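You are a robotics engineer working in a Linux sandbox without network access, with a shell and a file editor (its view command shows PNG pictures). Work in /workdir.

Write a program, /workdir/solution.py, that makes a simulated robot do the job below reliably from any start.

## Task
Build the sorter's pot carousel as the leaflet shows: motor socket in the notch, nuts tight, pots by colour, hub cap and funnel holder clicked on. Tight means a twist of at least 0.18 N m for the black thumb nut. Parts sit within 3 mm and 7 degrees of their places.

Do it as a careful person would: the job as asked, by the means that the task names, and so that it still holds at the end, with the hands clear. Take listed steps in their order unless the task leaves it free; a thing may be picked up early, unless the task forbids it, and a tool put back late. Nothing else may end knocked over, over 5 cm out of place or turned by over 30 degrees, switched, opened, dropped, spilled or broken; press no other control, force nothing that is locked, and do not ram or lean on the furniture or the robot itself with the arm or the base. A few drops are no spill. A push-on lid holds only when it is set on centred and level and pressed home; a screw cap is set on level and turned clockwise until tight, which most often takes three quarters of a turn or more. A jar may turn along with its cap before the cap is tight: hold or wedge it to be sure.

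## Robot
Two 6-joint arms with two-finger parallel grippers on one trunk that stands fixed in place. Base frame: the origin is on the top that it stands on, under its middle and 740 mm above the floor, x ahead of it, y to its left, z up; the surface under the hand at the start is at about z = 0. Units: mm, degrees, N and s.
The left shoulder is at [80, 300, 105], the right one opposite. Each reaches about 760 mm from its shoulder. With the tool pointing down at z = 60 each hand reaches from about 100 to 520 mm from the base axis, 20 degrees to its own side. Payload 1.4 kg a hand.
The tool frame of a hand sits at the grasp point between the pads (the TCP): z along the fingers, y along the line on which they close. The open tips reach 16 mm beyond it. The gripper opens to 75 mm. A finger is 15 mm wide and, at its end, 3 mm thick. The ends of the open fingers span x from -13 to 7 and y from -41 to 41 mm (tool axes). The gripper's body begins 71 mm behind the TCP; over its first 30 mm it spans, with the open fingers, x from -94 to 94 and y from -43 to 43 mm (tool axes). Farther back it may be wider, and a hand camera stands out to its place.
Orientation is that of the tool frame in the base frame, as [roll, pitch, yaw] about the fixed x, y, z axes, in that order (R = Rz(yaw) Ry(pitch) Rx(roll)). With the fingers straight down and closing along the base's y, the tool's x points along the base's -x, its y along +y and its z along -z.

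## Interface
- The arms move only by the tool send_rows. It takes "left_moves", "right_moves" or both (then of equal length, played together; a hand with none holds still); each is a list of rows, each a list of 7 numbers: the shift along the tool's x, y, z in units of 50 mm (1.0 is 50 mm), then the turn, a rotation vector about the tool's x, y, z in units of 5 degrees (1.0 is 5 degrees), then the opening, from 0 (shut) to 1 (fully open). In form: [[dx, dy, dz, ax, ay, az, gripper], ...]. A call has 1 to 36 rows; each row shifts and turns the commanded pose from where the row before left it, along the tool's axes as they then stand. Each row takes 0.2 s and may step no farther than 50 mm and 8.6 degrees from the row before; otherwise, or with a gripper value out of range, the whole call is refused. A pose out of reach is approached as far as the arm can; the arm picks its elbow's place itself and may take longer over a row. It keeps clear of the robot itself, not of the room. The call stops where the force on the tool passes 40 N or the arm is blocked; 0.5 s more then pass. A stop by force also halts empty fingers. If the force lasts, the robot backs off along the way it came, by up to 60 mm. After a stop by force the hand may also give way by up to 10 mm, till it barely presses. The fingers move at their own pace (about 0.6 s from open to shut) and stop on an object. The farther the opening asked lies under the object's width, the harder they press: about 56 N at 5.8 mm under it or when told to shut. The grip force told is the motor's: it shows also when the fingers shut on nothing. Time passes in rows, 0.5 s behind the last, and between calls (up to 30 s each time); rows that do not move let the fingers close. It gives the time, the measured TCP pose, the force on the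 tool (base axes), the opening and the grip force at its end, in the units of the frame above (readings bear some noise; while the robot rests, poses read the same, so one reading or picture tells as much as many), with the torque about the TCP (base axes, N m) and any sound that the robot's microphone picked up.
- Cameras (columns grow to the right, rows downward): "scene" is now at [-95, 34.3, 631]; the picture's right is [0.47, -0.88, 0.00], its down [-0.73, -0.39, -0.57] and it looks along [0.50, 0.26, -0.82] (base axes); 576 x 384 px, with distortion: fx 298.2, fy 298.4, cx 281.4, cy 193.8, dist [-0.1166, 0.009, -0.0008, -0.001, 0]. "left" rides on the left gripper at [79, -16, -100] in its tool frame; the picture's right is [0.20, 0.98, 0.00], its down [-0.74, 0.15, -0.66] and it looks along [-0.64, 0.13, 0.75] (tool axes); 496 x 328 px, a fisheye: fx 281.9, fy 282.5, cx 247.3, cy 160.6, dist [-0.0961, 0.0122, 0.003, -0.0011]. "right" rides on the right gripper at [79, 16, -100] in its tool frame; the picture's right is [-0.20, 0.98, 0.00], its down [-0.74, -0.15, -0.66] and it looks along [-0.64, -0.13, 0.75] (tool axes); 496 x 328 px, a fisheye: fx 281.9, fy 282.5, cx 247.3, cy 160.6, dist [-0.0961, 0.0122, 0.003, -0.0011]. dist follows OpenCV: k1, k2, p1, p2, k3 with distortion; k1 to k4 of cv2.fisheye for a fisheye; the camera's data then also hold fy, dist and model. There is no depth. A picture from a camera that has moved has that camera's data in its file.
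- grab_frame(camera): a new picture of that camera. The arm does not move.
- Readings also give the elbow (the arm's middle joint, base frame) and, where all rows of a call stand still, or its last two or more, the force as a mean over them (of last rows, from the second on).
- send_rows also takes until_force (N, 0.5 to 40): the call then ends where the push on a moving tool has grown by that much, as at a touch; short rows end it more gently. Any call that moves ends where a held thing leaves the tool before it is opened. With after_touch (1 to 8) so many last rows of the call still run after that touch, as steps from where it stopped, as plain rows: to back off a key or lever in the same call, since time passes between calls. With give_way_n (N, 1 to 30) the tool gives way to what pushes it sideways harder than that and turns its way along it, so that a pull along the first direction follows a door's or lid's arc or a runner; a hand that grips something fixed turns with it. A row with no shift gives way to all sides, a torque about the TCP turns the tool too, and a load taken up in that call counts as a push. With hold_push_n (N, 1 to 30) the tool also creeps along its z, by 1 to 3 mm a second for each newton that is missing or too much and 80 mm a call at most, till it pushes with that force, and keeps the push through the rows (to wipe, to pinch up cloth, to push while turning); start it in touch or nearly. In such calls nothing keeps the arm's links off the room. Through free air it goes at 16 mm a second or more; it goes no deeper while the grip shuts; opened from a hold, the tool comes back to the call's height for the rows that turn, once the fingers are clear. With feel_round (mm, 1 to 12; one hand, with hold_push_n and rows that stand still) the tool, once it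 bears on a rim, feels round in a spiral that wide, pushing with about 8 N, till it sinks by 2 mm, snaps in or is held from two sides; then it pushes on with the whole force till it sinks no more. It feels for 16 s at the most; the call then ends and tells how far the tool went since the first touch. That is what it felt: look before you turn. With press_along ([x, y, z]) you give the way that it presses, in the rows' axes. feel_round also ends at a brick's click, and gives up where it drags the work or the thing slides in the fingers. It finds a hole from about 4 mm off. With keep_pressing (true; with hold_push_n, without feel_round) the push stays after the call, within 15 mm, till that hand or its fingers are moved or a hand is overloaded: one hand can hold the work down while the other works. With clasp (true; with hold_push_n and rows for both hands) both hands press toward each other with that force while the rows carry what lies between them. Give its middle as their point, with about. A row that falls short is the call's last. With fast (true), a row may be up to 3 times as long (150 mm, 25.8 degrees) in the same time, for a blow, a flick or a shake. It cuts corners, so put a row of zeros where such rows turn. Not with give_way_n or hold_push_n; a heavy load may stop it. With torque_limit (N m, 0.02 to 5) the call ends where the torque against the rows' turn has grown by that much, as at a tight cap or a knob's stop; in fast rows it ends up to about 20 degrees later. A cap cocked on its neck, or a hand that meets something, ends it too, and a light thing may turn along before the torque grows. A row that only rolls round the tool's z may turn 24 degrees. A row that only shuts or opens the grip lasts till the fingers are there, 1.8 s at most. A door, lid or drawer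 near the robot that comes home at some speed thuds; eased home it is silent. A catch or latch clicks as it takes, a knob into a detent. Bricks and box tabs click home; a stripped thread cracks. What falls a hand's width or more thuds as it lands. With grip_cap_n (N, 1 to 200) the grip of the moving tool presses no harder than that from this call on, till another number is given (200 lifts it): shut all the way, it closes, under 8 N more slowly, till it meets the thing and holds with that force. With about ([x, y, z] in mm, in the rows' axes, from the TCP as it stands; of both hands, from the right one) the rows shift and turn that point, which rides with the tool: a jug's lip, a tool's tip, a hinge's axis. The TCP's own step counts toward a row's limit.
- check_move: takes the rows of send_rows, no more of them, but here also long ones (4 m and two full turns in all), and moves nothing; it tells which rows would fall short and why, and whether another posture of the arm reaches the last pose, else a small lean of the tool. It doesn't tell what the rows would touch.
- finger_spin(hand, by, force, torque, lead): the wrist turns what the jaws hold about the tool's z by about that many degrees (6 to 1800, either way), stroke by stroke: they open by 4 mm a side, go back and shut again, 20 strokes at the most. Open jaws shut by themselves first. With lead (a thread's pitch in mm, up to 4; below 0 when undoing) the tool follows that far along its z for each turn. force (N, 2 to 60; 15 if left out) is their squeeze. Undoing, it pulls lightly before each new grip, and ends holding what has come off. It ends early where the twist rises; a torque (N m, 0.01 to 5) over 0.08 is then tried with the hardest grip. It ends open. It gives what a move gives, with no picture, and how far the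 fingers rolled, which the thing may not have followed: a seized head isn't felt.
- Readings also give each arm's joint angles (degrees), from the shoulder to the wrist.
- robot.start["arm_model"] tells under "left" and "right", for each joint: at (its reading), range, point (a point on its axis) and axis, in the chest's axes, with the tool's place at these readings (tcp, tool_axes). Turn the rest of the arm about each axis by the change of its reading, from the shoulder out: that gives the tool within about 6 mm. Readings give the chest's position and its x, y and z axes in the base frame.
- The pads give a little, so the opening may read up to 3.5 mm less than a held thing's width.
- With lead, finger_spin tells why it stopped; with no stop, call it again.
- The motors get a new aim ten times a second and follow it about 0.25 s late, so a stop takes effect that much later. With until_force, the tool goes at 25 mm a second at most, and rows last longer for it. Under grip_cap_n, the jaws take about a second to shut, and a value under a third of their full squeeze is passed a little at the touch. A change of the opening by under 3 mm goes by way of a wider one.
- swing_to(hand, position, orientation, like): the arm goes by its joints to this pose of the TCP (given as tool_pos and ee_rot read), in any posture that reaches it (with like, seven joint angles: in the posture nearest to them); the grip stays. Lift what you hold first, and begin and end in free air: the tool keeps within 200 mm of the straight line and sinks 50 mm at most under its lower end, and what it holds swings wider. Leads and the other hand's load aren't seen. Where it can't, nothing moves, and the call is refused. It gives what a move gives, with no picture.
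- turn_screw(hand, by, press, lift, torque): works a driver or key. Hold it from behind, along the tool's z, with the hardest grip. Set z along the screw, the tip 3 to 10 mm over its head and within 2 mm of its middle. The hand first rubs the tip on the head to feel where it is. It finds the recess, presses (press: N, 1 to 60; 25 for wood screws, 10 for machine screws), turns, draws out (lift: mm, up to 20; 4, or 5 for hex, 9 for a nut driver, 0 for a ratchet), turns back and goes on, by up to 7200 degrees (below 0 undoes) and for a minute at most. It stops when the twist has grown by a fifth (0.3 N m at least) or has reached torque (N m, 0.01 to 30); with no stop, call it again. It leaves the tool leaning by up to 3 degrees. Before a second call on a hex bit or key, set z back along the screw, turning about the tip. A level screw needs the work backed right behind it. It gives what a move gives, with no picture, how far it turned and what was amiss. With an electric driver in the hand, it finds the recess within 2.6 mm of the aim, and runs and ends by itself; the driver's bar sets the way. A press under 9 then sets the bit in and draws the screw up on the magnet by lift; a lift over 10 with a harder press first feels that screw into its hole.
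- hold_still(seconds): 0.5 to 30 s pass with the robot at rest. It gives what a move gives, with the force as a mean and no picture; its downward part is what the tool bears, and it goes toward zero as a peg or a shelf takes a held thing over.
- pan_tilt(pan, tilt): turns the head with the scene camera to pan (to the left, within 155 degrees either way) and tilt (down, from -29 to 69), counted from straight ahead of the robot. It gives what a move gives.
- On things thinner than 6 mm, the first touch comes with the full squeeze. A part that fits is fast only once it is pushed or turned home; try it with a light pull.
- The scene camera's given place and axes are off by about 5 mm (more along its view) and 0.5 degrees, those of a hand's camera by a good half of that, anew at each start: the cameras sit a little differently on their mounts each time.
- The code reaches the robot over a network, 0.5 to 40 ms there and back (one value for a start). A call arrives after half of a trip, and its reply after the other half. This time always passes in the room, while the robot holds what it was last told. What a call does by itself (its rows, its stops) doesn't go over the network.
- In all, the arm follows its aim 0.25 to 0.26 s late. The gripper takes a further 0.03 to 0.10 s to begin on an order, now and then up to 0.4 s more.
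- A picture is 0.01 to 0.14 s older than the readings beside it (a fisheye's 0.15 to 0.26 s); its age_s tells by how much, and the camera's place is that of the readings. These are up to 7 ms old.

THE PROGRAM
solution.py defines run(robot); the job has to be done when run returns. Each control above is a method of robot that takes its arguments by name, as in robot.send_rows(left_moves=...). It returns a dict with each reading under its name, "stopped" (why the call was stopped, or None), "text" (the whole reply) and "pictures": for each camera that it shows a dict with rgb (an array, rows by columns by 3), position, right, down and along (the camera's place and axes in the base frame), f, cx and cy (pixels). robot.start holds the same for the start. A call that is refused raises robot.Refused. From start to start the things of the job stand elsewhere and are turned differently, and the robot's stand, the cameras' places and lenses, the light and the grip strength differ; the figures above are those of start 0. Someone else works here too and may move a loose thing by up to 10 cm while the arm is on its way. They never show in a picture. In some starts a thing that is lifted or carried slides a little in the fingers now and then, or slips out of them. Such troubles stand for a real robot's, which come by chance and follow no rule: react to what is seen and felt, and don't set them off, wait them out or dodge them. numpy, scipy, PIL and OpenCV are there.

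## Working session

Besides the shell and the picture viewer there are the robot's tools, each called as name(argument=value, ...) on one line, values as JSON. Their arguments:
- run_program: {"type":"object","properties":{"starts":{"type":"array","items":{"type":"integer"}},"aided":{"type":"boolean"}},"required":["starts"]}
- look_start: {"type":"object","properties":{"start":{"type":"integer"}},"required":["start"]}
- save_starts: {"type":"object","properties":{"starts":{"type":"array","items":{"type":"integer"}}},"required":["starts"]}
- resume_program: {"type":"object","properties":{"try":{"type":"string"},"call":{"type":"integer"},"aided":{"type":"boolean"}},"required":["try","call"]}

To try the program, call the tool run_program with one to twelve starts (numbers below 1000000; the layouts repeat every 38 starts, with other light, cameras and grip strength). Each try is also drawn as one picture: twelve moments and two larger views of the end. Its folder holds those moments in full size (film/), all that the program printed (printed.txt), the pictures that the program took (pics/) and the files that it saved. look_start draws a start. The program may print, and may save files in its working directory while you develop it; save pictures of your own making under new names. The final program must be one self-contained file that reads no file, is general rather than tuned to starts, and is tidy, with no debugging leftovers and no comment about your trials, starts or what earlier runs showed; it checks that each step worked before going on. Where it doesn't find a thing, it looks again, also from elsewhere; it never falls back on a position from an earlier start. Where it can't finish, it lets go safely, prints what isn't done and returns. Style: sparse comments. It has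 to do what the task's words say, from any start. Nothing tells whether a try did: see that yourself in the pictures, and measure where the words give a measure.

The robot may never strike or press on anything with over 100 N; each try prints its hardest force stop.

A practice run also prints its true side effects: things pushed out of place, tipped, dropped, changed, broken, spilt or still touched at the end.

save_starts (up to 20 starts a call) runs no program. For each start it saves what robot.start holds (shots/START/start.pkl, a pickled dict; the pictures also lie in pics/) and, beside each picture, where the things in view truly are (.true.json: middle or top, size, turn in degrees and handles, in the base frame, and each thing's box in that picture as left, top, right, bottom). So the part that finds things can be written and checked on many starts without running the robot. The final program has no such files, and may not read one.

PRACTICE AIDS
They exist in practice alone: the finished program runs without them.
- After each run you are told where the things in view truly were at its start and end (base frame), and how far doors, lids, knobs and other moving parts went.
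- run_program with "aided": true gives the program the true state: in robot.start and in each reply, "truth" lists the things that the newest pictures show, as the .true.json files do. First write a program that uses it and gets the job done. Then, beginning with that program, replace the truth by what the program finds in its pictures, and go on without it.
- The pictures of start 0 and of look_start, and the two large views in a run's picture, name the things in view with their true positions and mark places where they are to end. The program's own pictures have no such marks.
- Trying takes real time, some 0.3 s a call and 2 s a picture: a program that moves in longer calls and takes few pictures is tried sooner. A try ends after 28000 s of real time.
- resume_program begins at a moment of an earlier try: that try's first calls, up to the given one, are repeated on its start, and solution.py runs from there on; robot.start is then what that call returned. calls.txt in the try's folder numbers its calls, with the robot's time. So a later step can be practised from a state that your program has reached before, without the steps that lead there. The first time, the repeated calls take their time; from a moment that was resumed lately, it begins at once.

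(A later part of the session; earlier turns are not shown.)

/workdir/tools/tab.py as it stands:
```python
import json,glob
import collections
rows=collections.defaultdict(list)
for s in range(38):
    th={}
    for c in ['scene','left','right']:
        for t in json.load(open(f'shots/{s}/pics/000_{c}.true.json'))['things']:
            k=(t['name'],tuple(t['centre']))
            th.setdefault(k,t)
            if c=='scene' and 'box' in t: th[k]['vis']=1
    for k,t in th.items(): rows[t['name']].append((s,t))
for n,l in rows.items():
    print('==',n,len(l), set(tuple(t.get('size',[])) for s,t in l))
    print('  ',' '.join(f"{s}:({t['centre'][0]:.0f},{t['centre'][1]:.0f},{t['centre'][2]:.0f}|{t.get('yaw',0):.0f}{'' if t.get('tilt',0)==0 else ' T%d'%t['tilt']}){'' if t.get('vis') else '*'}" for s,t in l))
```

```bash
cd /workdir && cat prog/50_plan.py dev/util.py tools/lib.py tools/t_plan.py tools/t_ekf.py
```

```text
# ---------------------------------------------------------------- clearance and paths

def finger_balls():
    rows = np.array([(-72, 3, -85, 3, 27), (-38, 7, -54.5, 2.7, 18), (-11, 7, -30, 1, 7), (4, 7, -16, 0, 4.3), (16, 7, -7, 0, 3)])
    balls = []
    for z in (14.5, 10, 4, -3, -11, -20, -30, -42, -55, -67):
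        front, back, inner, outer = (np.interp(z, rows[:, 0], rows[:, k]) for k in range(1, 5))
        r = (outer - inner) / 2
        balls += [(x, inner + r, z, r) for x in np.linspace(back + r, front - r, 3 if z > 12 else 4 if z > 0 else 5)]
    return np.array(balls)


def solid_balls(solids):
    balls = []
    for *centre, hx, hy, hz, corner in solids:
        r = min(hx, hy, hz, 8)
        axes = [np.linspace(r - h, h - r, 1 + int(np.ceil(2 * (h - r) / 13))) for h in (hx, hy, hz)]
        P = np.stack(np.meshgrid(*axes), -1).reshape(-1, 3)
        if corner:
            P[:, :2] *= np.minimum(1, (hx - r) / (norm(P[:, :2], axis=1, keepdims=True) + 1e-9))
        balls.append(np.c_[P + centre, np.full(len(P), r)])
    return np.vstack(balls)


FINGER_BALLS = finger_balls()
LINK_BALLS = {4: [(0, 0, 0, 46), (-35, 0, 0, 42), (30, 0, 0, 38)], 3: [(0, 0, 0, 48)],
              2: [(0, 0, 0, 52), (-45, 0, 45, 48), (-60, 0, 110, 38), (-60, 0, 175, 38)],
              1: [(0, 0, z, 42) for z in (70, 130, 195)]}
FIXED = [drum(42, 0, 800, -20, 0), drum(58, 0, 45, -20, 0), box(700, 800, -2000, 2000, 0, 900)]
FIXED += [s for y in (-300, 300) for s in (drum(47, 0, 150, 60, y), box(22, 98, y - 102, y + 102, 0, 8))]
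UPPER_ARM = [0, 0, 132, 32, 40, 150, 20]


def hand_balls(hand, opening):
    s, finger = SIDE[hand], FINGER_BALLS + (0, opening / 2, 0, 0)
    body = [(x, y, -83, 14) for x in (-80, -56, -32, -9) for y in (-31, 0, 31)]
    body += [(-44, 0, -122, 40), (-80, 0, -105, 20), (80, -16 * s, -108, 20), (45, -12 * s, -118, 9), (15, -8 * s, -122, 9)]
    return np.vstack([finger, finger * (1, -1, 1, 1), body])


def arm_balls(frames):
    balls = [(apply(frames[k], np.array(b, float)[:, :3]), np.array(b)[:, 3]) for k, b in LINK_BALLS.items()]
    return np.concatenate([b[0] for b in balls], -2), np.concatenate([b[1] for b in balls])


def box_distance(Q, solids):
    """Signed distance of points, given from the solids' middles in their axes."""
    corner = solids[..., 6]
    x, y, z = (np.abs(Q[..., k]) - solids[..., 3 + k] for k in range(3))
    x, y = x + corner, y + corner
    flat = np.sqrt(np.maximum(x, 0) ** 2 + np.maximum(y, 0) ** 2) + np.minimum(np.maximum(x, y), 0) - corner
    return np.sqrt(np.maximum(flat, 0) ** 2 + np.maximum(z, 0) ** 2) + np.minimum(np.maximum(flat, z), 0)


class Room:
    """What one arm has to keep clear of, as things stand now."""

    def __init__(self, world, hand, without=()):
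        self.world, self.hand, self.root = world, hand, world.root(hand)
        things = [(np.eye(4), np.array(FIXED, float))]
        things += [(world.pose(p), p.kind.solids) for p in world.known() if p not in without and p.parent != hand]
        self.solids = np.vstack([s for _, s in things]).astype(np.float32)
        self.back = np.array([inv(T @ shift(*s[:3])) for T, solids in things for s in solids], np.float32)
        other = 'left' if hand == 'right' else 'right'
        frames = [world.root(other) @ T for T in chain(other, world.true_joints(other))]
        P, r = arm_balls(frames)
        grip = np.array([(-10, 0, -10, 45), (-35, 0, -70, 75), (70, 0, -108, 38)], float)
        self.other = np.vstack([np.c_[P, r], np.c_[apply(frames[6], grip[:, :3]), grip[:, 3]]])

    def joints(self, T):
        return ik(self.hand, inv(self.root) @ T)

    def tool(self, q):
        return self.root @ fk(self.hand, q)

    def distance(self, P, among=slice(None), within=60):
        """Distance of points P[group, point] to the nearest solid, where that lies within so many mm."""
        P, back, solids = P.astype(np.float32), self.back[among], self.solids[among]
        middle = P.mean(1)
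        near = box_distance(np.einsum('mij,nj->nmi', back[:, :3, :3], middle) + back[:, :3, 3], solids)
        i, m = np.nonzero(near < norm(P - middle[:, None], axis=2).max(1)[:, None] + within)
        out = np.full(P.shape[:2], 200, np.float32)
        if len(i):
            d = box_distance(apply(back[m], P[i]), solids[m, None])
            starts = np.flatnonzero(np.diff(i, prepend=-1))
            out[i[starts]] = np.minimum.reduceat(d, starts)
        return out

    def clearance(self, q, opening, load=None):
        """The least gaps, at these joint angles, of the finger tips and of all else; load is balls in the tool's axes."""
        frames = [self.root @ T for T in chain(self.hand, np.atleast_2d(q))]
        balls = hand_balls(self.hand, opening)
        tips = balls[:, 2] > 0
        if load is not None:
            balls, tips = np.vstack([balls, load]), np.r_[tips, np.ones(len(load), bool)]
        P = apply(frames[6], balls[:, :3])
        own = box_distance(apply(inv(frames[1]), P) - UPPER_ARM[:3], np.array(UPPER_ARM)) - 8
        gap = np.minimum(np.minimum(self.distance(P), P[..., 2]), own) - balls[:, 3]
        A, r = arm_balls(frames)
        arm = np.minimum(self.distance(A, slice(len(FIXED), None), 80), A[..., 2]) - r
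        arm[:, :-3] = np.minimum(arm[:, :-3], self.distance(A[:, :-3], slice(len(FIXED)), 80) - r[:-3])
        A, r = np.concatenate([A, P[:, ::3]], 1), np.r_[r, balls[::3, 3] + 10]
        other = (norm(A[:, :, None] - self.other[:, :3], axis=3) - self.other[:, 3]).min(2) - r - 15
        return gap[:, tips].min(1), np.min([gap[:, ~tips].min(1), arm.min(1), other.min(1)], 0)

    def path(self, start, goal, opening, load=None, margin=22.0):
        """Joint waypoints that keep a margin, which shrinks near the two ends to what these have."""
        ends = np.array([start, goal])
        tips, gaps = self.tool(ends)[:, :3, 3], np.min(self.clearance(ends, opening, load), 0) - 1.5
        rng = np.random.default_rng(0)

        def free(a, b):
            q = a + (b - a) * np.linspace(0, 1, 2 + int(np.abs((b - a) * (1, 1, 1, 0.6, 0.5, 0.4)).max() / 1.5))[:, None]
            for part in (q[2::5], q):
                if len(part):
                    away = norm(self.tool(part)[:, None, :3, 3] - tips, axis=2)
                    need = np.minimum((gaps + 0.22 * np.maximum(away - 8, 0)).min(1), margin)
                    if np.any(np.min(self.clearance(part, opening, load), 0) < need):
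                        return False
            return True

        def lifted(q):
            if rng.random() < 0.5:
                back = shift(0, 0, rng.uniform(20, 110)) @ self.tool(q) @ shift(0, 0, -rng.uniform(0, 50))
                if slack(self.joints(back)) > 2:
                    return self.joints(back)
            step = rng.uniform((-8, -35, -30, -25, -12, -20), (8, 3, 15, 25, 12, 20)) * rng.uniform(0.2, 1.5)
            return np.clip(q + step, LOW + 3, HIGH - 3)

        if free(start, goal):
            return [goal]
        trees = [[[start]], [[goal]]]
        for k in range(500):
            mine, theirs = trees[k % 2], trees[1 - k % 2]
            branch = mine[rng.integers(len(mine)) if k > 40 else 0]
            q = lifted(branch[-1])
            if k > 60 and k % 3 == 0:
                q = q + (theirs[0][0] - q) * rng.uniform(0, 1, 6) * (1, 0, 0, 0, 1, 1)
            if free(branch[-1], q):
                mine.append(branch + [q])
                for twig in sorted(theirs, key=lambda t: norm(t[-1] - q))[:3]:
                    if free(q, twig[-1]):
                        way = (mine[-1] + twig[::-1])[::-1 if k % 2 else 1]
                        for i in range(len(way) - 2, 0, -1):
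                            if free(way[i - 1], way[i + 1]):
                                del way[i]
                        return way[1:]
        return None


def strain(q):
    """A cost for postures near a joint's limit, a stretched elbow or a wrist over the shoulder."""
    ease = np.minimum(q - LOW, HIGH - q)
    cost = (np.maximum(9 - ease, 0) ** 2).sum(-1) / 40 + np.maximum(45 - q[..., 2], 0) ** 2 / 400
    cost = cost + (np.maximum(np.abs(q[..., 4] - 90) - 20, 0) / 25) ** 2 + (q[..., 5] / 200) ** 2 + (q[..., 0] / 200) ** 2
    return np.where((slack(q) > 2.5) & (np.abs(q[..., 4] - 90) < 72), cost, np.inf)


def squeeze(tips, rest):
    """A cost for narrow gaps at the finger tips and elsewhere."""
    cost = np.maximum(4 - tips, 0) ** 2 / 12 + np.maximum(14 - rest, 0) ** 2 / 40
    return np.where((tips > 0.2) & (rest > 1.5), cost, np.inf)


# ---------------------------------------------------------------- grasps and their sequence

SEATS = {'motor': shift(0, 0, 21), 'plate': shift(0, 0, 61), 'first nut': shift(50, 0, 67), 'second nut': shift(-50, 0, 67),
         'turntable': shift(0, 0, 87), 'cap': shift(0, 0, 109),
         **{f'{c} pot': rz(a) @ shift(59, 0, 91) for c, a in COLOURS.items()},
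         'holder': shift(112, 0, 171), 'funnel': shift(59, 0, 145.4)}
ENTRY = {'motor': 13.4, 'plate': 57, 'nut': 6.5, 'turntable': 31, 'cap': 9, 'pot': 7.2, 'holder': 15.5, 'funnel': 32}
SPREAD = 16


def sort_of(part):
    return part.name.split()[-1]


class Grasps:
    """All grasps of a part; those that its symmetry makes alike share a family."""

    def __init__(self, part):
        self.part, period = part, 360 // (part.kind.turns or 24)
        rows = [(grip, azimuth, lean) for grip in part.kind.grips for azimuth in grip.azimuths for lean in grip.leans]
        self.grip, self.lean = [row[0] for row in rows], np.array([row[2] for row in rows], float)
        self.pose = np.array([grip.pose(azimuth, lean) for grip, azimuth, lean in rows])
        self.family = np.unique([(a % period, lean) for _, a, lean in rows], axis=0, return_inverse=True)[1].ravel()
        self.opening = min(self.grip[0].width + SPREAD, 75)

    def costs(self, room, T, rise, check=True):
        """The cost of each grasp with the part at T, and at rise mm over it."""
        tool = T[..., None, :, :] @ self.pose
        q = [room.joints(P) for P in (tool, shift(0, 0, rise) @ tool, tool @ shift(0, 0, -22))]
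        cost = strain(q[0]) + 0.3 * strain(q[1]) + 0.1 * strain(q[2]) + np.minimum(np.abs(self.lean) / 24, 2) ** 2
        cost = np.where(tool[..., 2, 2] < -0.2, cost, np.inf)
        for k in range(3 if check else 0):
            ok = np.isfinite(cost)
            if ok.any():
                cost[ok] += squeeze(*room.clearance(q[k][ok], self.opening)) * (1 if k == 0 else 0.3)
        return cost

    def best(self, cost):
        """The least cost in each family."""
        order = np.argsort(self.family, kind='stable')
        return np.minimum.reduceat(cost[..., order], np.flatnonzero(np.diff(self.family[order], prepend=-1)), -1)


def resting(kind, T, floor):
    """The pose T, raised or lowered till the part touches the floor."""
    return shift(0, 0, floor - apply(T, kind.shape.points)[..., 2].min(-1)) @ T


def floor_at(world, p):
    trays = [world.pose(t) for t in world.known() if 'tray' in t.name]
    return 4.0 if any(np.all(np.abs(apply(inv(T), np.r_[p[:2], 0])[:2]) < (138, 143)) for T in trays) else 0.0


def free_spots(world, room, part, count=14):
    ys = [world.pose(p)[1, 3] for p in world.known() if 'tray' in p.name or p.name == 'base']
    grid = np.mgrid[150:451:15, min(ys) - 60:max(ys) + 60:15].reshape(2, -1).T
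    floors = (room.solids[:, 5] == 2) & (room.solids[:, 3] > 100)
    gap = room.distance(np.c_[grid, np.full(len(grid), 8.0)][:, None], ~floors, 150)[:, 0]
    gap = gap - norm(part.kind.shape.points[:, :2] - part.kind.shape.middle[:2], axis=1).max()
    spots = []
    for k in np.argsort(np.abs(grid[:, 1]) / 12 - np.minimum(gap, 45)):
        if gap[k] > 12 and len(spots) < count and all(norm(grid[k] - s) > 55 for s in spots):
            spots.append(grid[k])
    return spots


def staging(world, room, part):
    """Poses to put a part down in on its way, the poses that it then rests in, and what each costs."""
    kind, stops = part.kind, []
    for p in free_spots(world, room, part):
        floor = floor_at(world, p)
        for yaw in range(0, 360 // (kind.turns or 24), 15):
            T = resting(kind, shift(*p, 0) @ rz(yaw) @ shift(*-kind.shape.middle), floor)
            stops.append((T, T, 3.0 if part.name == 'funnel' else 0.0))
        if part.name == 'funnel' and tilt(world.pose(part)) > 30:
            for yaw in range(0, 360, 20):
                lying, tipped = (resting(kind, shift(*p, 0) @ rz(yaw) @ ry(a) @ shift(0, 0, -23), floor) for a in (68, 100))
                stops += [(lying, lying, 1.0), (tipped, lying, 4.0)]
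    return [np.array(column) for column in zip(*stops)]


def next_leg(world, part, goal, barred=()):
    """The hand, the grasp and the pose to bring the part to next: the goal, or a stop on the way to it."""
    grasps, now, rise = Grasps(part), world.pose(part), ENTRY[sort_of(part)] + 5
    rooms = [Room(world, hand, [part]) for hand in SIDE]
    for room in rooms:
        room.other = room.other + (0, 0, 1e4, 0)
    pick = np.array([grasps.costs(room, now, 20) for room in rooms])
    for hand, tool in barred:
        alike = norm((now @ grasps.pose - tool)[:, :3, :3], axis=(1, 2)) < 0.3
        pick[list(SIDE).index(hand), alike] += 8
    first = grasps.best(pick)
    last = grasps.best(np.array([grasps.costs(room, goal, rise) for room in rooms]))
    total, stop = first + last, None
    if total.min() > 5:
        put, get, extra = staging(world, rooms[0], part)
        down, up = (np.stack([grasps.best(grasps.costs(room, T, 20, False)) for room in rooms], 1) for T in (put, get))
        checked = set()
        while True:
            one = (up + last).min((1, 2)) + extra + 5
            onward = (down + one[:, None, None]).min(0)
            two = (up + onward).min((1, 2)) + extra + 5
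            ways = first + down + np.minimum(one, two)[:, None, None]
            k = int(np.argmin(ways.min((1, 2))))
            if ways[k].min() >= total.min():
                break
            todo = {k}
            if two[k] < one[k]:
                family = np.unravel_index(np.argmin(up[k] + onward), onward.shape)
                todo.add(int(np.argmin(down[:, family[0], family[1]] + one)))
            if todo <= checked:
                total, stop = ways[k], put[k]
                break
            for k in todo - checked:
                down[k], up[k] = ([grasps.best(grasps.costs(room, T[k], 20)) for room in rooms] for T in (put, get))
            checked |= todo
    if not np.isfinite(total.min()):
        return None
    h, family = np.unravel_index(np.argmin(total), total.shape)
    k = int(np.argmin(np.where(grasps.family == family, pick[h], np.inf)))
    return list(SIDE)[h], grasps.grip[k], grasps.pose[k], stop, total.min()


import pickle, time, os, sys
np.set_printoptions(precision=2, suppress=True, linewidth=170)
TRUE = {'carousel base': ('base', (-25, 0, -93.5)), 'stepper motor': ('motor', (0, 3.5, -48.5)), 'motor plate': ('plate', (0, 0, -3)),
        'black thumb nut': ('nut', (0, 0, -7)), 'hub cap': ('cap', (0, 0, -8)), 'turntable': ('turntable', (0, 0, -11)),
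        'funnel holder': ('holder', (34.4, 0, -10)), 'feed funnel': ('funnel', (0, 0, -23)),
        'grey pot tray': ('grey tray', (0, 0, -5)), 'white motor tray': ('white tray', (0, 0, -20)), 'shirt basket': ('basket', (0, 0, -40)),
        'carousel leaflet': ('leaflet', (0, 0, 0)), **{f'{c} sorting pot': (f'{c} pot', (0, 0, -18)) for c in COLOURS}}
def true_poses(truth):
    out = {}
    for t in truth or []:
        if t['name'] not in TRUE: continue
        n, off = TRUE[t['name']]
        if n == 'nut': n = 'second nut' if 'first nut' in out else 'first nut'
        T = shift(*t['centre']) @ rz(t['yaw'] + (90 if 'tray' in n else 0)) @ shift(*off)
        if n == 'leaflet': T = shift(t['centre'][0] - 96, t['centre'][1], 0) @ rz(t['yaw'] + 90) @ ry(27)
        if n == 'funnel' and t.get('tilt', 0) > 3: T = shift(*t['centre']) @ rz(t['yaw']) @ ry(t['tilt']) @ shift(*off)
        out[n] = T
    return out
def bright(rgb):
    im = rgb[..., ::-1].astype(np.float32) / 255
    return (np.clip(im / np.percentile(im, 99), 0, 1) ** 0.8 * 255).astype(np.uint8)
def overlay(w, v, sc=2, label='', parts=None):
    im = cv2.resize(bright(v.rgb), None, fx=sc, fy=sc, interpolation=cv2.INTER_CUBIC)
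    for p in parts or w.known():
        T = w.between(w.camera(v), p)[0]
        P, a, pa = v.outline(p.kind.shape, T, w.scene(v, [p]), most=int(np.clip(900 * p.kind.shape.radius / norm(T[:3, 3]), 25, 300)))
        for u in v.pixels(apply(T, P)):
            cv2.circle(im, (int((u[0] + .5) * sc * 16 - 8), int((u[1] + .5) * sc * 16 - 8)), 10, (255, 0, 255), -1, cv2.LINE_AA, 4)
    cv2.putText(im, label, (3, 14), 0, .5, (0, 0, 0), 3); cv2.putText(im, label, (3, 14), 0, .5, (0, 255, 255))
    return im
def sheet(ims, name, W=1900):
    x = y = h = 0; pos = []
    for i in ims:
        if x + i.shape[1] > W: x = 0; y += h + 3; h = 0
        pos.append((x, y)); x += i.shape[1] + 3; h = max(h, i.shape[0])
    M = np.zeros((y + h, max(p[0] + i.shape[1] for p, i in zip(pos, ims)), 3), np.uint8)
    for (x, y), i in zip(pos, ims): M[y:y + i.shape[0], x:x + i.shape[1]] = i
    cv2.imwrite(name, M)
def qfine(r, hand):
    q = np.delete(r[hand + '_joint angles'], 2); p = fk(hand, q)[:3, 3]; J = jacobian(hand, q, p)[:3]
    return q + J.T @ np.linalg.solve(J @ J.T + 2 * np.eye(3), r[hand + '_tool_pos'] - p)
def all_truth(n):
    import json, glob
    seen = {}; nuts = []
    for f in sorted(glob.glob(f'/workdir/shots/{n % 38}/pics/*.true.json')):
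        t = json.load(open(f))
        for x in (t if isinstance(t, list) else t['things']):
            if 'nut' in x['name']:
                if all(norm(np.subtract(x['centre'], o['centre'])) > 8 for o in nuts): nuts.append(x)
            else: seen[x['name']] = x
    TP = true_poses([*seen.values(), *nuts]); y = TP['plate'][1, 3]
    TP.setdefault('white tray', TP['plate'] @ rz(90) @ shift(8, -35, -12))
    TP.setdefault('grey tray', TP['turntable'] @ rz(90) @ shift(-38, -42, -4))
    TP.setdefault('basket', shift(340, y - 334, 0)); TP.setdefault('leaflet', shift(515, y + 238, 0) @ ry(27))
    return TP
import glob,pickle,json,time,sys
for _f in sorted(glob.glob('/workdir/prog/*.py')): exec(compile(open(_f).read(),_f,'exec'))
exec(compile(open('/workdir/dev/util.py').read(),'util','exec'))
exec(open('/workdir/tools/lib.py').read())
names=sys.argv[2].split(',') if len(sys.argv)>2 else list(SEATS)
for n in eval(sys.argv[1]):
    TP=all_truth(n);w=World();t0=time.time();out=''
    for h in SIDE: w.read(h,np.array([0,-30,60,80,90,0.]),75)
    for k,T in TP.items(): w.put(w.parts[k],T,np.zeros(6))
    for k in SEATS:
        p=w.parts[k];goal=TP['base']@SEATS[k]
        if p.T is None: out+=f' {k}?';continue
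        if k in names:
          out+=f' {k[:3]}:'
          for leg in range(4):
            r=next_leg(w,p,goal)
            if r is None: out+='FAIL';break
            lean=np.degrees(np.arctan2(-r[2][2,0],-r[2][2,2]))
            out+=f'{r[0][0]}{lean:.0f}'+(f'({r[4]:.0f})' if r[4]>3 else '')
            if r[3] is None: break
            out+='>';T=r[3]
            if 90<tilt(T)<110: T=resting(p.kind,T@shift(0,0,23)@ry(-32)@shift(0,0,-23),0)
            w.put(p,T,np.zeros(6))
        w.put(p,goal,np.zeros(6))
    print(n,f'{time.time()-t0:.0f}s',out,flush=True)
exec(open('/workdir/tools/lib.py').read())
L=pickle.load(open(sys.argv[1],'rb'))['log'];rng=np.random.default_rng(0)
st=pickle.load(open(f'shots/{sys.argv[2]}/start.pkl','rb'))
TP={}
for e in L: TP.update({k:v for k,v in true_poses(e['truth']).items() if k not in TP})
w=World()
for n,T in TP.items():
    if n=='funnel': continue
    w.put(w.parts[n],T,(.4,.4,.3,.1,.1,.4))
ims=[];seen={h:0 for h in SIDE}
for i,e in enumerate(L):
    h=e['cam']
    if h=='scene' or e['tag'] in('grip','fing'): continue
    for a in SIDE: w.read(a,qfine(e['r'],a),e['r'][a+'_opening'])
    t0=time.time();v=View(h,e['pic']);out=''
    if seen[h]<3: seen[h]+=w.see_fingers(v)
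    C=inv(w.pose(w.camera(v)))
    for p in sorted(w.known(),key=lambda p:-p.kind.shape.radius/norm((C@w.pose(p))[:3,3])*(1 if p.kind.paint else .5)):
        if p.kind.rough or norm((C@w.pose(p))[:3,3])>380: continue
        f0=w.see(v,p,least=0) if 0 else None
        T,B=w.between(w.camera(v),p);f=v.refine(p.kind.shape,T,B@w.P@B.T+.02*np.eye(6),w.scene(v,[p]))
        if f and f.count>25: out+=f' {p.name[:5]}:{f.score:.2f}/{f.surprise:.0f}'+('' if w.see(v,p) else 'X')
    k=w.arm[h]
    print(i,h[0],e['tag'][:7],f'{time.time()-t0:.1f}',w.x[k+12:k+18],out)
    if i%8==0: ims.append(overlay(w,v,1.25,str(i)))
for h in SIDE: k=w.arm[h];print(h,w.x[k:k+12],'\n   sd',np.sqrt(np.diag(w.P))[k:k+12],w.x[w.cameras[h].at],'\n foot',w.x[w.feet[h].at],np.sqrt(np.diag(w.P))[w.feet[h].at])
for p in w.known():
    if not p.kind.rough: print(p.name,untwist(inv(TP[p.name])@w.pose(p))[[0,1,2,5]],end='; ')
sheet(ims,'view/a.png')
```

View /workdir/start0/pics/000_scene.png

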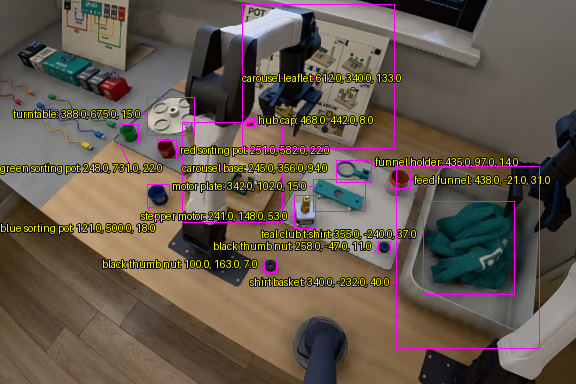

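```bash
cd /workdir && python3 tools/tab.py && ls src && cat src/x_dev.py | head -120
```

```text
== carousel base 38 {(220.0, 140.0, 187.0)}
   0:(245,356,94|94) 1:(345,348,94|79) 2:(342,385,94|178) 3:(331,-83,94|-5) 4:(282,251,94|-25) 5:(284,332,94|-160) 6:(233,354,94|90) 7:(312,158,94|-90) 8:(322,191,94|-2) 9:(366,266,94|-10) 10:(302,250,94|-99) 11:(359,251,94|2) 12:(311,220,94|-168) 13:(319,261,94|-91) 14:(321,173,94|173) 15:(312,257,94|-88) 16:(284,-94,94|2) 17:(285,152,94|-83) 18:(191,-36,94|166) 19:(301,220,94|-10) 20:(364,-84,94|-6) 21:(280,178,94|179) 22:(220,46,94|154) 23:(285,366,94|-98) 24:(348,155,94|-166) 25:(277,368,94|-172) 26:(341,95,94|0) 27:(324,178,94|179) 28:(315,250,94|-90) 29:(285,132,94|160) 30:(279,326,94|167) 31:(369,239,94|-160) 32:(289,242,94|-21) 33:(371,232,94|13) 34:(337,360,94|163) 35:(230,57,94|-148) 36:(242,403,94|-179) 37:(259,175,94|-171)
== stepper motor 38 {(42.0, 49.0, 97.0)}
   0:(241,148,53|-57) 1:(160,125,49|114) 2:(134,111,49|-132) 3:(258,-241,53|-90) 4:(136,71,49|-12) 5:(149,124,49|-7) 6:(119,165,49|-115) 7:(144,36,49|174) 8:(273,-30,53|83) 9:(277,23,53|-64) 10:(273,24,53|-176) 11:(118,134,49|-95) 12:(158,27,49|38) 13:(161,34,49|166) 14:(95,-52,49|-150) 15:(193,142,49|167) 16:(246,-250,53|35) 17:(265,-69,53|71) 18:(259,-241,53|-90) 19:(247,37,53|78) 20:(282,-256,53|-179) 21:(196,57,49|-176) 22:(274,-175,53|-53) 23:(257,180,53|59) 24:(258,-41,53|-90) 25:(158,216,49|128) 26:(181,-103,49|111) 27:(146,-54,49|-13) 28:(176,60,49|-76) 29:(131,-102,49|-168) 30:(115,146,49|-60) 31:(245,25,53|162) 32:(258,59,53|-90) 33:(126,34,49|85) 34:(239,154,53|167) 35:(144,-155,49|126) 36:(268,171,53|4) 37:(223,33,49|90)
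== motor plate 38 {(124.0, 42.0, 6.0)}
   0:(342,102,15|-90) 1:(342,102,15|-90) 2:(342,102,15|-90) 3:(342,-298,15|-90) 4:(342,2,15|-90) 5:(342,102,15|-90) 6:(342,102,15|-90) 7:(342,-98,15|-90) 8:(342,-98,15|-90) 9:(342,2,15|-90) 10:(342,2,15|-90) 11:(342,2,15|-90) 12:(342,2,15|-90) 13:(342,2,15|-90) 14:(346,-95,15|-92) 15:(342,2,15|-90) 16:(342,-298,15|-90) 17:(342,-98,15|-90) 18:(342,-298,15|-90) 19:(344,6,15|-89) 20:(342,-298,15|-90) 21:(342,-98,15|-90) 22:(342,-198,15|-90) 23:(342,102,15|-90) 24:(342,-98,15|-90) 25:(342,102,15|-90) 26:(350,-154,15|-90) 27:(342,-98,15|-90) 28:(342,2,15|-90) 29:(342,-98,15|-90) 30:(342,102,15|-90) 31:(342,2,15|-90) 32:(342,2,15|-90) 33:(342,2,15|-90) 34:(342,102,15|-90) 35:(342,-198,15|-90) 36:(342,102,15|-90) 37:(342,-98,15|-90)
== turntable 38 {(176.0, 176.0, 22.0)}
   0:(388,675,15|-90) 1:(388,675,15|-90) 2:(388,675,15|-90) 3:(388,275,15|-90) 4:(388,575,15|-90) 5:(388,675,15|-90) 6:(388,675,15|-90) 7:(388,475,15|-90) 8:(388,475,15|-90) 9:(388,575,15|-90) 10:(388,575,15|-90) 11:(388,575,15|-90) 12:(388,575,15|-90) 13:(388,575,15|-90) 14:(388,475,15|-90) 15:(388,575,15|-90) 16:(388,275,15|-90) 17:(388,475,15|-90) 18:(388,275,15|-90) 19:(388,575,15|-90) 20:(388,275,15|-90) 21:(388,475,15|-90) 22:(390,372,15|-90) 23:(388,675,15|-90) 24:(386,460,15|-89) 25:(388,675,15|-90) 26:(388,375,15|-90) 27:(388,475,15|-90) 28:(388,575,15|-90) 29:(388,475,15|-90) 30:(388,675,15|-90) 31:(390,560,15|-90) 32:(388,575,15|-90) 33:(388,575,15|-90) 34:(388,675,15|-90) 35:(358,376,15|-89) 36:(394,679,15|-91) 37:(388,475,15|-90)
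== red sorting pot 38 {(46.0, 44.0, 36.0)}
   0:(251,582,22|-65) 1:(98,489,18|-164) 2:(234,621,22|69)* 3:(161,246,18|-105) 4:(183,452,18|-79) 5:(186,662,18|-18) 6:(49,552,18|62) 7:(257,365,22|3) 8:(249,406,22|129) 9:(255,484,22|-161) 10:(120,557,18|162) 11:(248,548,22|-90)* 12:(58,453,18|-169) 13:(248,548,22|-90) 14:(248,501,22|0) 15:(239,534,22|120) 16:(182,225,18|-170) 17:(248,448,22|-90)* 18:(110,167,18|-91) 19:(132,484,18|102) 20:(153,201,18|-101) 21:(256,463,22|34)* 22:(250,345,22|-90) 23:(242,595,22|-165) 24:(181,421,18|165)* 25:(52,630,18|61) 26:(245,298,22|-40) 27:(184,449,18|62) 28:(240,507,22|-131) 29:(89,447,18|134) 30:(104,637,18|69) 31:(252,463,22|-69)* 32:(91,491,18|-34) 33:(248,548,22|-90)* 34:(186,589,18|2) 35:(140,225,18|-78) 36:(100,580,18|-158) 37:(183,452,18|-126)
== yellow sorting pot 38 {(46.0, 44.0, 36.0)}
   0:(402,547,22|9)* 1:(358,533,22|-90)* 2:(385,519,22|-49) 3:(358,133,22|-90) 4:(358,433,22|-90) 5:(380,546,22|-81)* 6:(357,513,22|-179)* 7:(358,333,22|-90) 8:(358,333,22|-90) 9:(358,433,22|-90) 10:(323,446,22|1)* 11:(374,429,22|-72) 12:(324,439,22|125) 13:(358,433,22|-90) 14:(358,333,22|-90) 15:(383,418,22|15) 16:(322,140,22|-90) 17:(365,343,22|110) 18:(338,113,22|149) 19:(358,433,22|-90) 20:(380,112,22|-146) 21:(317,321,22|-12) 22:(360,230,22|-90) 23:(358,533,22|-90)* 24:(319,318,22|-119) 25:(324,526,22|119) 26:(358,233,22|-90) 27:(381,335,22|126) 28:(330,431,22|176)* 29:(358,333,22|-90) 30:(358,533,22|-90)* 31:(361,418,22|-90) 32:(320,415,22|-112) 33:(324,446,22|-103) 34:(324,514,22|106)* 35:(405,212,22|1) 36:(362,537,22|-91) 37:(358,333,22|-90)
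== green sorting pot 38 {(46.0, 44.0, 36.0)}
   0:(248,731,22|-90) 1:(122,650,18|-41) 2:(58,570,18|-149) 3:(242,297,22|113) 4:(237,582,22|85)* 5:(76,706,18|144) 6:(184,724,18|99) 7:(26,481,18|131) 8:(167,481,18|3) 9:(248,631,22|-90) 10:(50,640,18|-138) 11:(151,541,18|6) 12:(248,611,22|-22) 13:(138,580,18|-18) 14:(106,484,18|-1) 15:(77,581,18|89) 16:(248,331,22|-90) 17:(142,472,18|-134) 18:(243,274,22|-115) 19:(158,598,18|111) 20:(61,158,18|69) 21:(248,531,22|-90) 22:(126,426,18|-135) 23:(147,671,18|-62) 24:(98,484,18|155) 25:(234,726,22|124) 26:(253,404,22|139) 27:(124,536,18|-70) 28:(105,607,18|94) 29:(245,515,22|20) 30:(235,748,22|60) 31:(181,565,18|102) 32:(124,573,18|92) 33:(62,452,18|129) 34:(253,746,22|158) 35:(188,344,18|-114) 36:(76,690,18|-160) 37:(90,471,18|-131)
== blue sorting pot 35 {(46.0, 44.0, 36.0)}
   0:(121,500,18|-23) 1:(280,529,22|-32) 2:(134,489,18|-68) 3:(283,151,22|-177) 4:(281,412,22|-161) 5:(103,467,18|36) 6:(159,562,18|178) 7:(159,332,18|53) 8:(243,315,22|-19) 9:(198,311,18|47) 10:(254,463,22|-90)* 11:(96,443,18|-7) 12:(150,517,18|91) 13:(190,365,18|-1)* 14:(260,329,22|71) 15:(176,422,18|-148) 16:(111,63,18|-109) 17:(235,384,22|-100) 18:(262,129,22|-149) 19:(269,423,22|-5)* 20:(300,44,18|6) 21:(235,328,22|-15) 22:(187,254,18|122) 23:(131,481,18|-49) 24:(235,320,22|-16) 25:(107,497,18|-85) 26:(252,224,22|6) 27:(242,376,22|-104) 29:(161,343,18|95) 30:(123,486,18|-151) 33:(254,463,22|-90) 34:(121,495,18|139) 35:(254,244,22|24) 36:(249,533,22|-39) 37:(188,351,18|143)
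== feed funnel 38 {(48.0, 48.0, 46.0)}
   0:(438,-21,31|-90) 1:(438,-21,31|-90) 2:(545,10,23|-118) 3:(599,-374,23|-140)* 4:(438,-121,31|-90) 5:(398,-56,27|-79) 6:(373,-51,27|-167) 7:(463,-152,24|58 T73) 8:(503,-244,23|-138) 9:(517,-148,20|-95 T73) 10:(378,-107,27|63) 11:(371,-123,23|-70 T62) 12:(339,-155,27|1) 13:(392,-139,27|-7) 14:(385,-248,27|157) 15:(438,-121,31|-90) 16:(386,-409,27|83) 17:(395,-233,28|27 T8) 18:(428,-372,27|-124) 19:(387,-129,27|58) 20:(435,-360,27|-63) 21:(438,-221,31|-90) 22:(375,-330,27|-13) 23:(438,-21,31|-90) 24:(576,-156,23|39 T180) 25:(438,-21,31|-90) 26:(493,-355,19|-145 T62) 27:(502,-219,23|56) 28:(394,-151,27|174) 29:(513,-223,19|65 T62) 30:(571,-19,23|101 T180) 31:(384,-105,27|89) 32:(345,-137,27|1) 33:(438,-121,31|-90) 34:(377,-9,27|-83) 35:(550,-249,23|-143) 36:(547,-3,23|26) 37:(393,-237,27|175)
== black thumb nut 75 {(26.0, 26.0, 14.0)}
   0:(100,163,7|168) 0:(258,-47,11|119) 1:(187,19,7|-146) 1:(311,-43,11|42) 2:(266,88,11|23) 2:(236,-48,11|-80) 3:(256,-304,11|-111) 3:(224,-427,12|-169 T7)* 4:(92,-12,7|93) 4:(299,-122,11|147) 5:(226,43,11|-151) 5:(325,-26,11|-48) 6:(249,43,11|-57) 6:(188,22,7|-65) 7:(242,-93,11|48) 7:(327,-232,11|-171) 8:(286,-160,11|63) 8:(298,-262,11|31) 9:(201,-51,9|-23 T26) 9:(111,-187,7|-55) 10:(227,-84,11|-36) 10:(297,-162,11|-23) 11:(269,-56,11|-66) 11:(98,49,7|-27) 12:(264,6,11|-11) 12:(193,-72,7|149) 13:(63,55,7|-112) 13:(309,-148,11|37) 14:(225,-143,12|24 T8) 14:(308,-235,11|-171) 15:(237,-57,11|5) 15:(94,-87,7|96) 16:(280,-343,11|-159) 17:(222,-170,12|94 T7) 17:(130,-91,7|173) 18:(273,-323,11|16) 18:(313,-467,12|39 T8)* 19:(123,-65,7|-28) 19:(327,-142,11|81) 20:(235,-321,11|-6) 20:(265,-466,12|-26 T8)* 21:(166,-157,7|-9) 21:(298,-195,11|129) 22:(116,-180,7|110) 22:(178,-308,7|-45) 23:(255,51,11|15) 23:(226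,-9,11|-163) 24:(181,-31,7|114) 24:(211,-182,13|90) 25:(177,60,7|126) 25:(246,-32,11|145) 26:(147,-195,7|109) 26:(243,-295,11|92) 27:(192,-143,7|-97) 27:(255,-234,11|-177) 28:(227,-14,11|82) 28:(285,-85,11|32) 29:(291,-100,11|-70) 29:(180,-166,7|-111) 30:(320,9,11|-162) 30:(299,-61,11|167) 31:(258,-38,11|-90) 31:(197,-54,7|-159) 32:(129,17,7|-21) 32:(151,-54,7|-8) 33:(243,9,11|-21) 33:(195,-71,7|-55) 34:(145,113,7|-53) 34:(181,-31,7|-158) 35:(258,-238,11|-90) 35:(289,-295,11|-37) 36:(274,19,11|-17) 36:(243,-65,12|-58 T7) 37:(175,-116,7|-80) 37:(332,-214,11|51)
== hub cap 38 {(24.0, 24.0, 16.0)}
   0:(468,442,8|155) 1:(475,450,8|-128) 2:(471,504,12|0) 3:(411,43,8|112) 4:(431,403,12|151) 5:(467,445,8|126) 6:(476,451,8|69) 7:(419,221,8|-50) 8:(434,329,12|20) 9:(421,420,12|126) 10:(428,458,12|160) 11:(442,433,12|-90) 12:(365,344,8|-32) 13:(469,453,12|71) 14:(442,333,12|-90) 15:(475,416,12|-26) 16:(405,32,8|-148) 17:(479,255,8|101) 18:(450,25,8|142) 19:(432,406,12|143) 20:(415,26,8|-5) 21:(449,206,8|-54) 22:(477,202,12|-112) 23:(465,315,8|-68) 24:(400,336,12|-72) 25:(431,514,12|41) 26:(406,230,12|90) 27:(442,333,12|-90) 28:(421,344,8|127) 29:(370,267,8|64) 30:(427,549,12|-85)* 31:(416,419,12|59) 32:(418,414,12|-127) 33:(419,459,12|-108) 34:(421,518,12|-141)* 35:(478,173,8|157) 36:(463,525,12|-133) 37:(423,313,12|-40)
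== funnel holder 38 {(91.0, 54.0, 20.0)}
   0:(435,97,14|-90) 1:(435,96,14|-90) 2:(435,59,14|82) 3:(435,-304,14|-90) 4:(434,-25,14|58) 5:(433,39,14|149) 6:(443,58,14|-162) 7:(450,-80,14|-60) 8:(434,-140,14|149) 9:(429,-38,14|-156) 10:(435,-4,14|-90) 11:(435,-3,14|-90) 12:(439,8,14|-29) 13:(438,-38,14|99) 14:(439,-104,14|-92) 15:(424,-32,14|-64) 16:(435,-303,14|-90) 17:(437,-137,14|67) 18:(560,-341,10|180) 19:(437,1,14|-89) 20:(527,-336,10|65) 21:(436,-108,14|39) 22:(435,-203,14|-90) 23:(538,47,10|175) 24:(434,-133,14|-11) 25:(435,96,14|-90) 26:(436,-176,14|-25) 27:(441,-117,14|111) 28:(435,-4,14|-90) 29:(435,-104,14|-90) 30:(435,97,14|-90) 31:(435,-4,14|-90) 32:(435,-4,14|-90) 33:(435,-3,14|-90) 34:(435,97,14|-90) 35:(435,-204,14|-90) 36:(435,96,14|-90) 37:(435,-104,14|-90)
== teal club t-shirt 31 {()}
   0:(355,-240,37|0) 1:(346,-242,38|0) 2:(344,-241,37|0) 4:(331,-342,39|0) 5:(342,-242,38|0) 6:(344,-241,37|0) 7:(331,-442,39|0) 8:(331,-442,39|0) 9:(331,-342,39|0) 10:(331,-342,39|0) 11:(331,-342,39|0) 12:(331,-342,39|0) 13:(331,-342,39|0) 14:(331,-442,39|0) 15:(331,-342,39|0) 17:(331,-442,39|0) 19:(331,-342,39|0) 21:(331,-442,39|0) 23:(344,-242,38|0) 24:(331,-442,39|0) 25:(345,-241,37|0) 27:(331,-442,39|0) 28:(331,-342,39|0) 29:(331,-442,39|0) 30:(343,-241,37|0) 31:(331,-342,39|0) 32:(331,-342,39|0) 33:(331,-342,39|0) 34:(346,-243,37|0) 36:(345,-241,37|0) 37:(331,-442,39|0)
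== shirt basket 34 {(340.0, 260.0, 80.0)}
   0:(340,-232,40|180) 1:(340,-232,40|180) 2:(340,-232,40|180) 4:(340,-332,40|180) 5:(340,-232,40|180) 6:(340,-232,40|180) 7:(340,-432,40|180) 8:(340,-432,40|180) 9:(340,-332,40|180) 10:(340,-332,40|180) 11:(340,-332,40|180) 12:(340,-332,40|180) 13:(340,-332,40|180) 14:(340,-432,40|180) 15:(340,-332,40|180) 17:(340,-432,40|180) 19:(340,-332,40|180) 21:(340,-432,40|180) 22:(340,-532,40|180) 23:(340,-232,40|180) 24:(340,-432,40|180) 25:(340,-232,40|180) 26:(340,-532,40|180) 27:(340,-432,40|180) 28:(340,-332,40|180) 29:(340,-432,40|180) 30:(340,-232,40|180) 31:(340,-332,40|180) 32:(340,-332,40|180) 33:(340,-332,40|180) 34:(340,-232,40|180) 35:(340,-532,40|180) 36:(340,-232,40|180) 37:(340,-432,40|180)
== carousel leaflet 16 {(420.0, 193.0, 265.0)}
   0:(612,340,133|-88) 1:(606,318,133|-90) 5:(615,301,133|-89) 6:(610,352,133|-91) 9:(612,279,133|-89) 10:(610,261,133|-90) 12:(616,253,133|-90) 13:(612,233,133|-90) 15:(612,213,133|-90) 19:(611,236,133|-91) 23:(610,350,133|-90) 28:(609,276,133|-89) 30:(610,330,133|-91) 31:(610,250,133|-90) 32:(616,253,133|-90) 34:(608,370,133|-89)
== grey pot tray 23 {(290.0, 280.0, 10.0)}
   2:(350,633,5|-90) 3:(350,233,5|-90) 7:(350,433,5|-90) 8:(350,433,5|-90) 14:(350,433,5|-90) 16:(350,233,5|-90) 17:(350,433,5|-90) 18:(350,233,5|-90) 20:(350,233,5|-90) 21:(350,433,5|-90) 22:(352,330,5|-90) 24:(349,418,5|-89) 25:(350,633,5|-90) 26:(350,333,5|-90) 27:(350,433,5|-90) 28:(350,533,5|-90) 29:(350,433,5|-90) 31:(352,518,5|-90) 32:(350,533,5|-90) 33:(350,533,5|-90) 35:(350,333,5|-90) 36:(356,638,5|-91) 37:(350,433,5|-90)
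== white motor tray 7 {(290.0, 280.0, 40.0)}
   3:(350,-333,20|-90) 16:(350,-333,20|-90) 18:(350,-333,20|-90) 20:(350,-333,20|-90) 22:(350,-233,20|-90) 26:(358,-189,20|-90) 35:(350,-233,20|-90)
== green plug 4 {(16.0, 14.0, 52.0)}
   3:(260,432,7|180 T90)* 16:(260,432,7|180 T90)* 18:(260,432,7|180 T90)* 20:(260,432,7|180 T90)*
== blue plug 2 {(16.0, 14.0, 47.0)}
   4:(207,734,7|-180 T90) 16:(207,434,7|-180 T90)*
== yellow plug 1 {(16.0, 14.0, 51.0)}
   11:(155,732,7|180 T90)
cam.py
kin.py
see.py
shape.py
x1.py
x2.py
x3.py
x4.py
x_base.py
x_dev.py

import cv2, pickle, time
np.set_printoptions(precision=2, suppress=True, linewidth=170)
DOWN = np.diag([-1., 1, -1])
def camT(h):
    s=SIDE[h]; a=unit([-0.64,0.13*s,0.755]); r=unit([0.203*s,0.98,0]); r=unit(r-a*(r@a))
    return tf(np.c_[r,np.cross(a,r),a],(78.7,-16.2*s,-100.7))
def spheres(h,q):
    C=chain(h,q);T=C[-1];s=SIDE[h]
    L=[(-3,y,10,10) for y in (-40,0,40)]+[(-15,y,-20,18) for y in (-42,0,42)]+[(-30,y,-50,26) for y in (-45,0,45)]
    L+=[(x,y,-95,34) for x in (-70,-20) for y in (-30,30)]+[(79,-16*s,-105,30),(30,0,-120,30),(-44,0,-150,45),(-44,0,-210,50)]
    L=np.array(L,float);P=L[:,:3]@T[:3,:3].T+T[:3,3]
    E=np.array([C[2][:3,3]+(C[3][:3,3]-C[2][:3,3])*t for t in (0,.25,.5,.75,1)]+[C[1][:3,3]+(C[2][:3,3]-C[1][:3,3])*t for t in (.4,.7)])
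    return np.vstack([P,E]),np.r_[L[:,3],[45]*7]
def clear(h,q,obs):
    P,r=spheres(h,q);d=(P[:,2]-r).min()
    d=min(d,(np.hypot(P[:-7,0]-60,P[:-7,1]-300*SIDE[h])-r[:-7]).min()-70)
    for T,hs in obs:
        Q=np.abs((P-T[:3,3])@T[:3,:3])-hs
        d=min(d,(np.linalg.norm(np.maximum(Q,0),axis=1)-r).min())
    return d
def free(h,a,b,obs,m):
    n=int(np.abs(b-a).max()/2)+2
    return all(clear(h,a+(b-a)*t,obs)>m for t in np.linspace(0,1,n)[1:])
def plan(h,a,b,obs,m,rng):
    m=min(m,clear(h,a,obs)-3,clear(h,b,obs)-1)
    if free(h,a,b,obs,m): return [b]
    for k in range(200):
        up=np.array([0,-rng.uniform(0,25),-rng.uniform(0,25),-rng.uniform(-10,20),0,0])
        c,d=np.clip(a+up,LO+3,HI-3),np.clip(b+up,LO+3,HI-3)
        if free(h,a,c,obs,m) and free(h,d,b,obs,m) and free(h,c,d,obs,m): return [c,d,b]
class Dev:
    def __init__(s,robot):
        s.robot=robot;s.r=robot.start;s.log=[];s.moves=[]
        s.qc={h:s.q(h) for h in SIDE};s.g={h:1. for h in SIDE}
        for h in SIDE: s.swing(h,s.q(h)+[0,-6,-10,-3,0,0])
    def q(s,h): return np.delete(s.r[h+'_joint angles'],2)
    def swing(s,h,q):
        T=fk(h,q)
        s.r=s.robot.swing_to(hand=h,position=T[:3,3].tolist(),orientation=Rot.from_matrix(T[:3,:3]).as_euler('xyz',degrees=True).tolist(),like=np.insert(q,2,0).tolist())
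        s.qc[h]=q;s.rec(h,'swing')
    def rec(s,h,k):
        s.moves.append((k,h,s.qc[h].copy(),s.q(h),{a:b for a,b in s.r.items() if a not in('pictures','text')}))
        if s.r['stopped']: print('STOP',s.r['stopped'])
    def path(s,h,qs,hold=0,**kw):
        rows=[];a=s.qc[h];T=fk(h,a)
        for b in qs:
            n=1
            while True:
                Ts=[T]+[fk(h,a+(b-a)*(i+1)/n) for i in range(n)]
                D=[inv(x)@y for x,y in zip(Ts,Ts[1:])]
                if all(np.linalg.norm(d[:3,3])<40 and np.linalg.norm(rotvec(d))<8 for d in D): break
                n+=1
            rows+=[[*(d[:3,3]/50).tolist(),*(rotvec(d)/5).tolist(),s.g[h]] for d in D];a=b;T=Ts[-1]
        rows+=[[0,0,0,0,0,0,s.g[h]]]*hold
        for i in range(0,len(rows),36): s.r=s.robot.send_rows(**{h+'_moves':rows[i:i+36]},**kw)
        s.qc[h]=a;s.rec(h,'rows')
    def shot(s,c,tag=''):
        r=s.robot.grab_frame(camera=c)
        s.log.append(dict(cam=c,tag=tag,pic=r['pictures'][c],truth=r.get('truth'),r={a:b for a,b in s.r.items() if a not in('pictures','text')},qc=dict(s.qc)))
    def save(s,name): pickle.dump(dict(log=s.log,moves=s.moves),open(name,'wb'))
def obstacles(truth):
    obs=[]
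    for t in truth:
        if 'size' not in t: continue
        T=tf(rz(t['yaw']),t['centre']);hs=np.array(t['size'])/2
        if t['name']=='carousel base':
            obs+=[(T@tf(None,(0,0,-84)),np.array([110,70,10])),(T@tf(None,(-25,0,-65)),np.array([60,25,30])),(T@tf(None,(85,0,0)),np.array([20,20,94]))]
        elif 'leaflet' not in t['name']: obs.append((T,hs))
    obs.append((tf(ry(27),(590,200,130)),np.array([6,600,150])))
    obs.append((tf(None,(-40,0,300)),np.array([90,70,400])))
    return obs
def views(h,tgt,n,obs,rng,dist=(120,170),elev=(20,90)):
    c=[]
    for k in range(6000):
        az,el=rng.uniform(-180,180),rng.uniform(*elev)
        d=rz(az)@ry(el)@np.array([1.,0,0])
        x=unit(np.cross([0,0,1],d));R=np.c_[x,np.cross(d,x),d]@rz(rng.uniform(-180,180))@rx(-rng.uniform(10,22))
        q=ik(h,tf(R,np.array(tgt)-d*rng.uniform(*dist))@inv(camT(h)),5)
        if q is not None and abs(q[0])<100 and clear(h,q,obs)>14: c.append((d,q))
        if len(c)>80: break
    if not c: return []
    out=[max(c,key=lambda e:-e[0][2])]
    while len(out)<min(n,len(c)): out.append(max(c,key=lambda e:min(np.linalg.norm(e[0]-o[0]) for o in out)))
    return [o[1] for o in out]
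```

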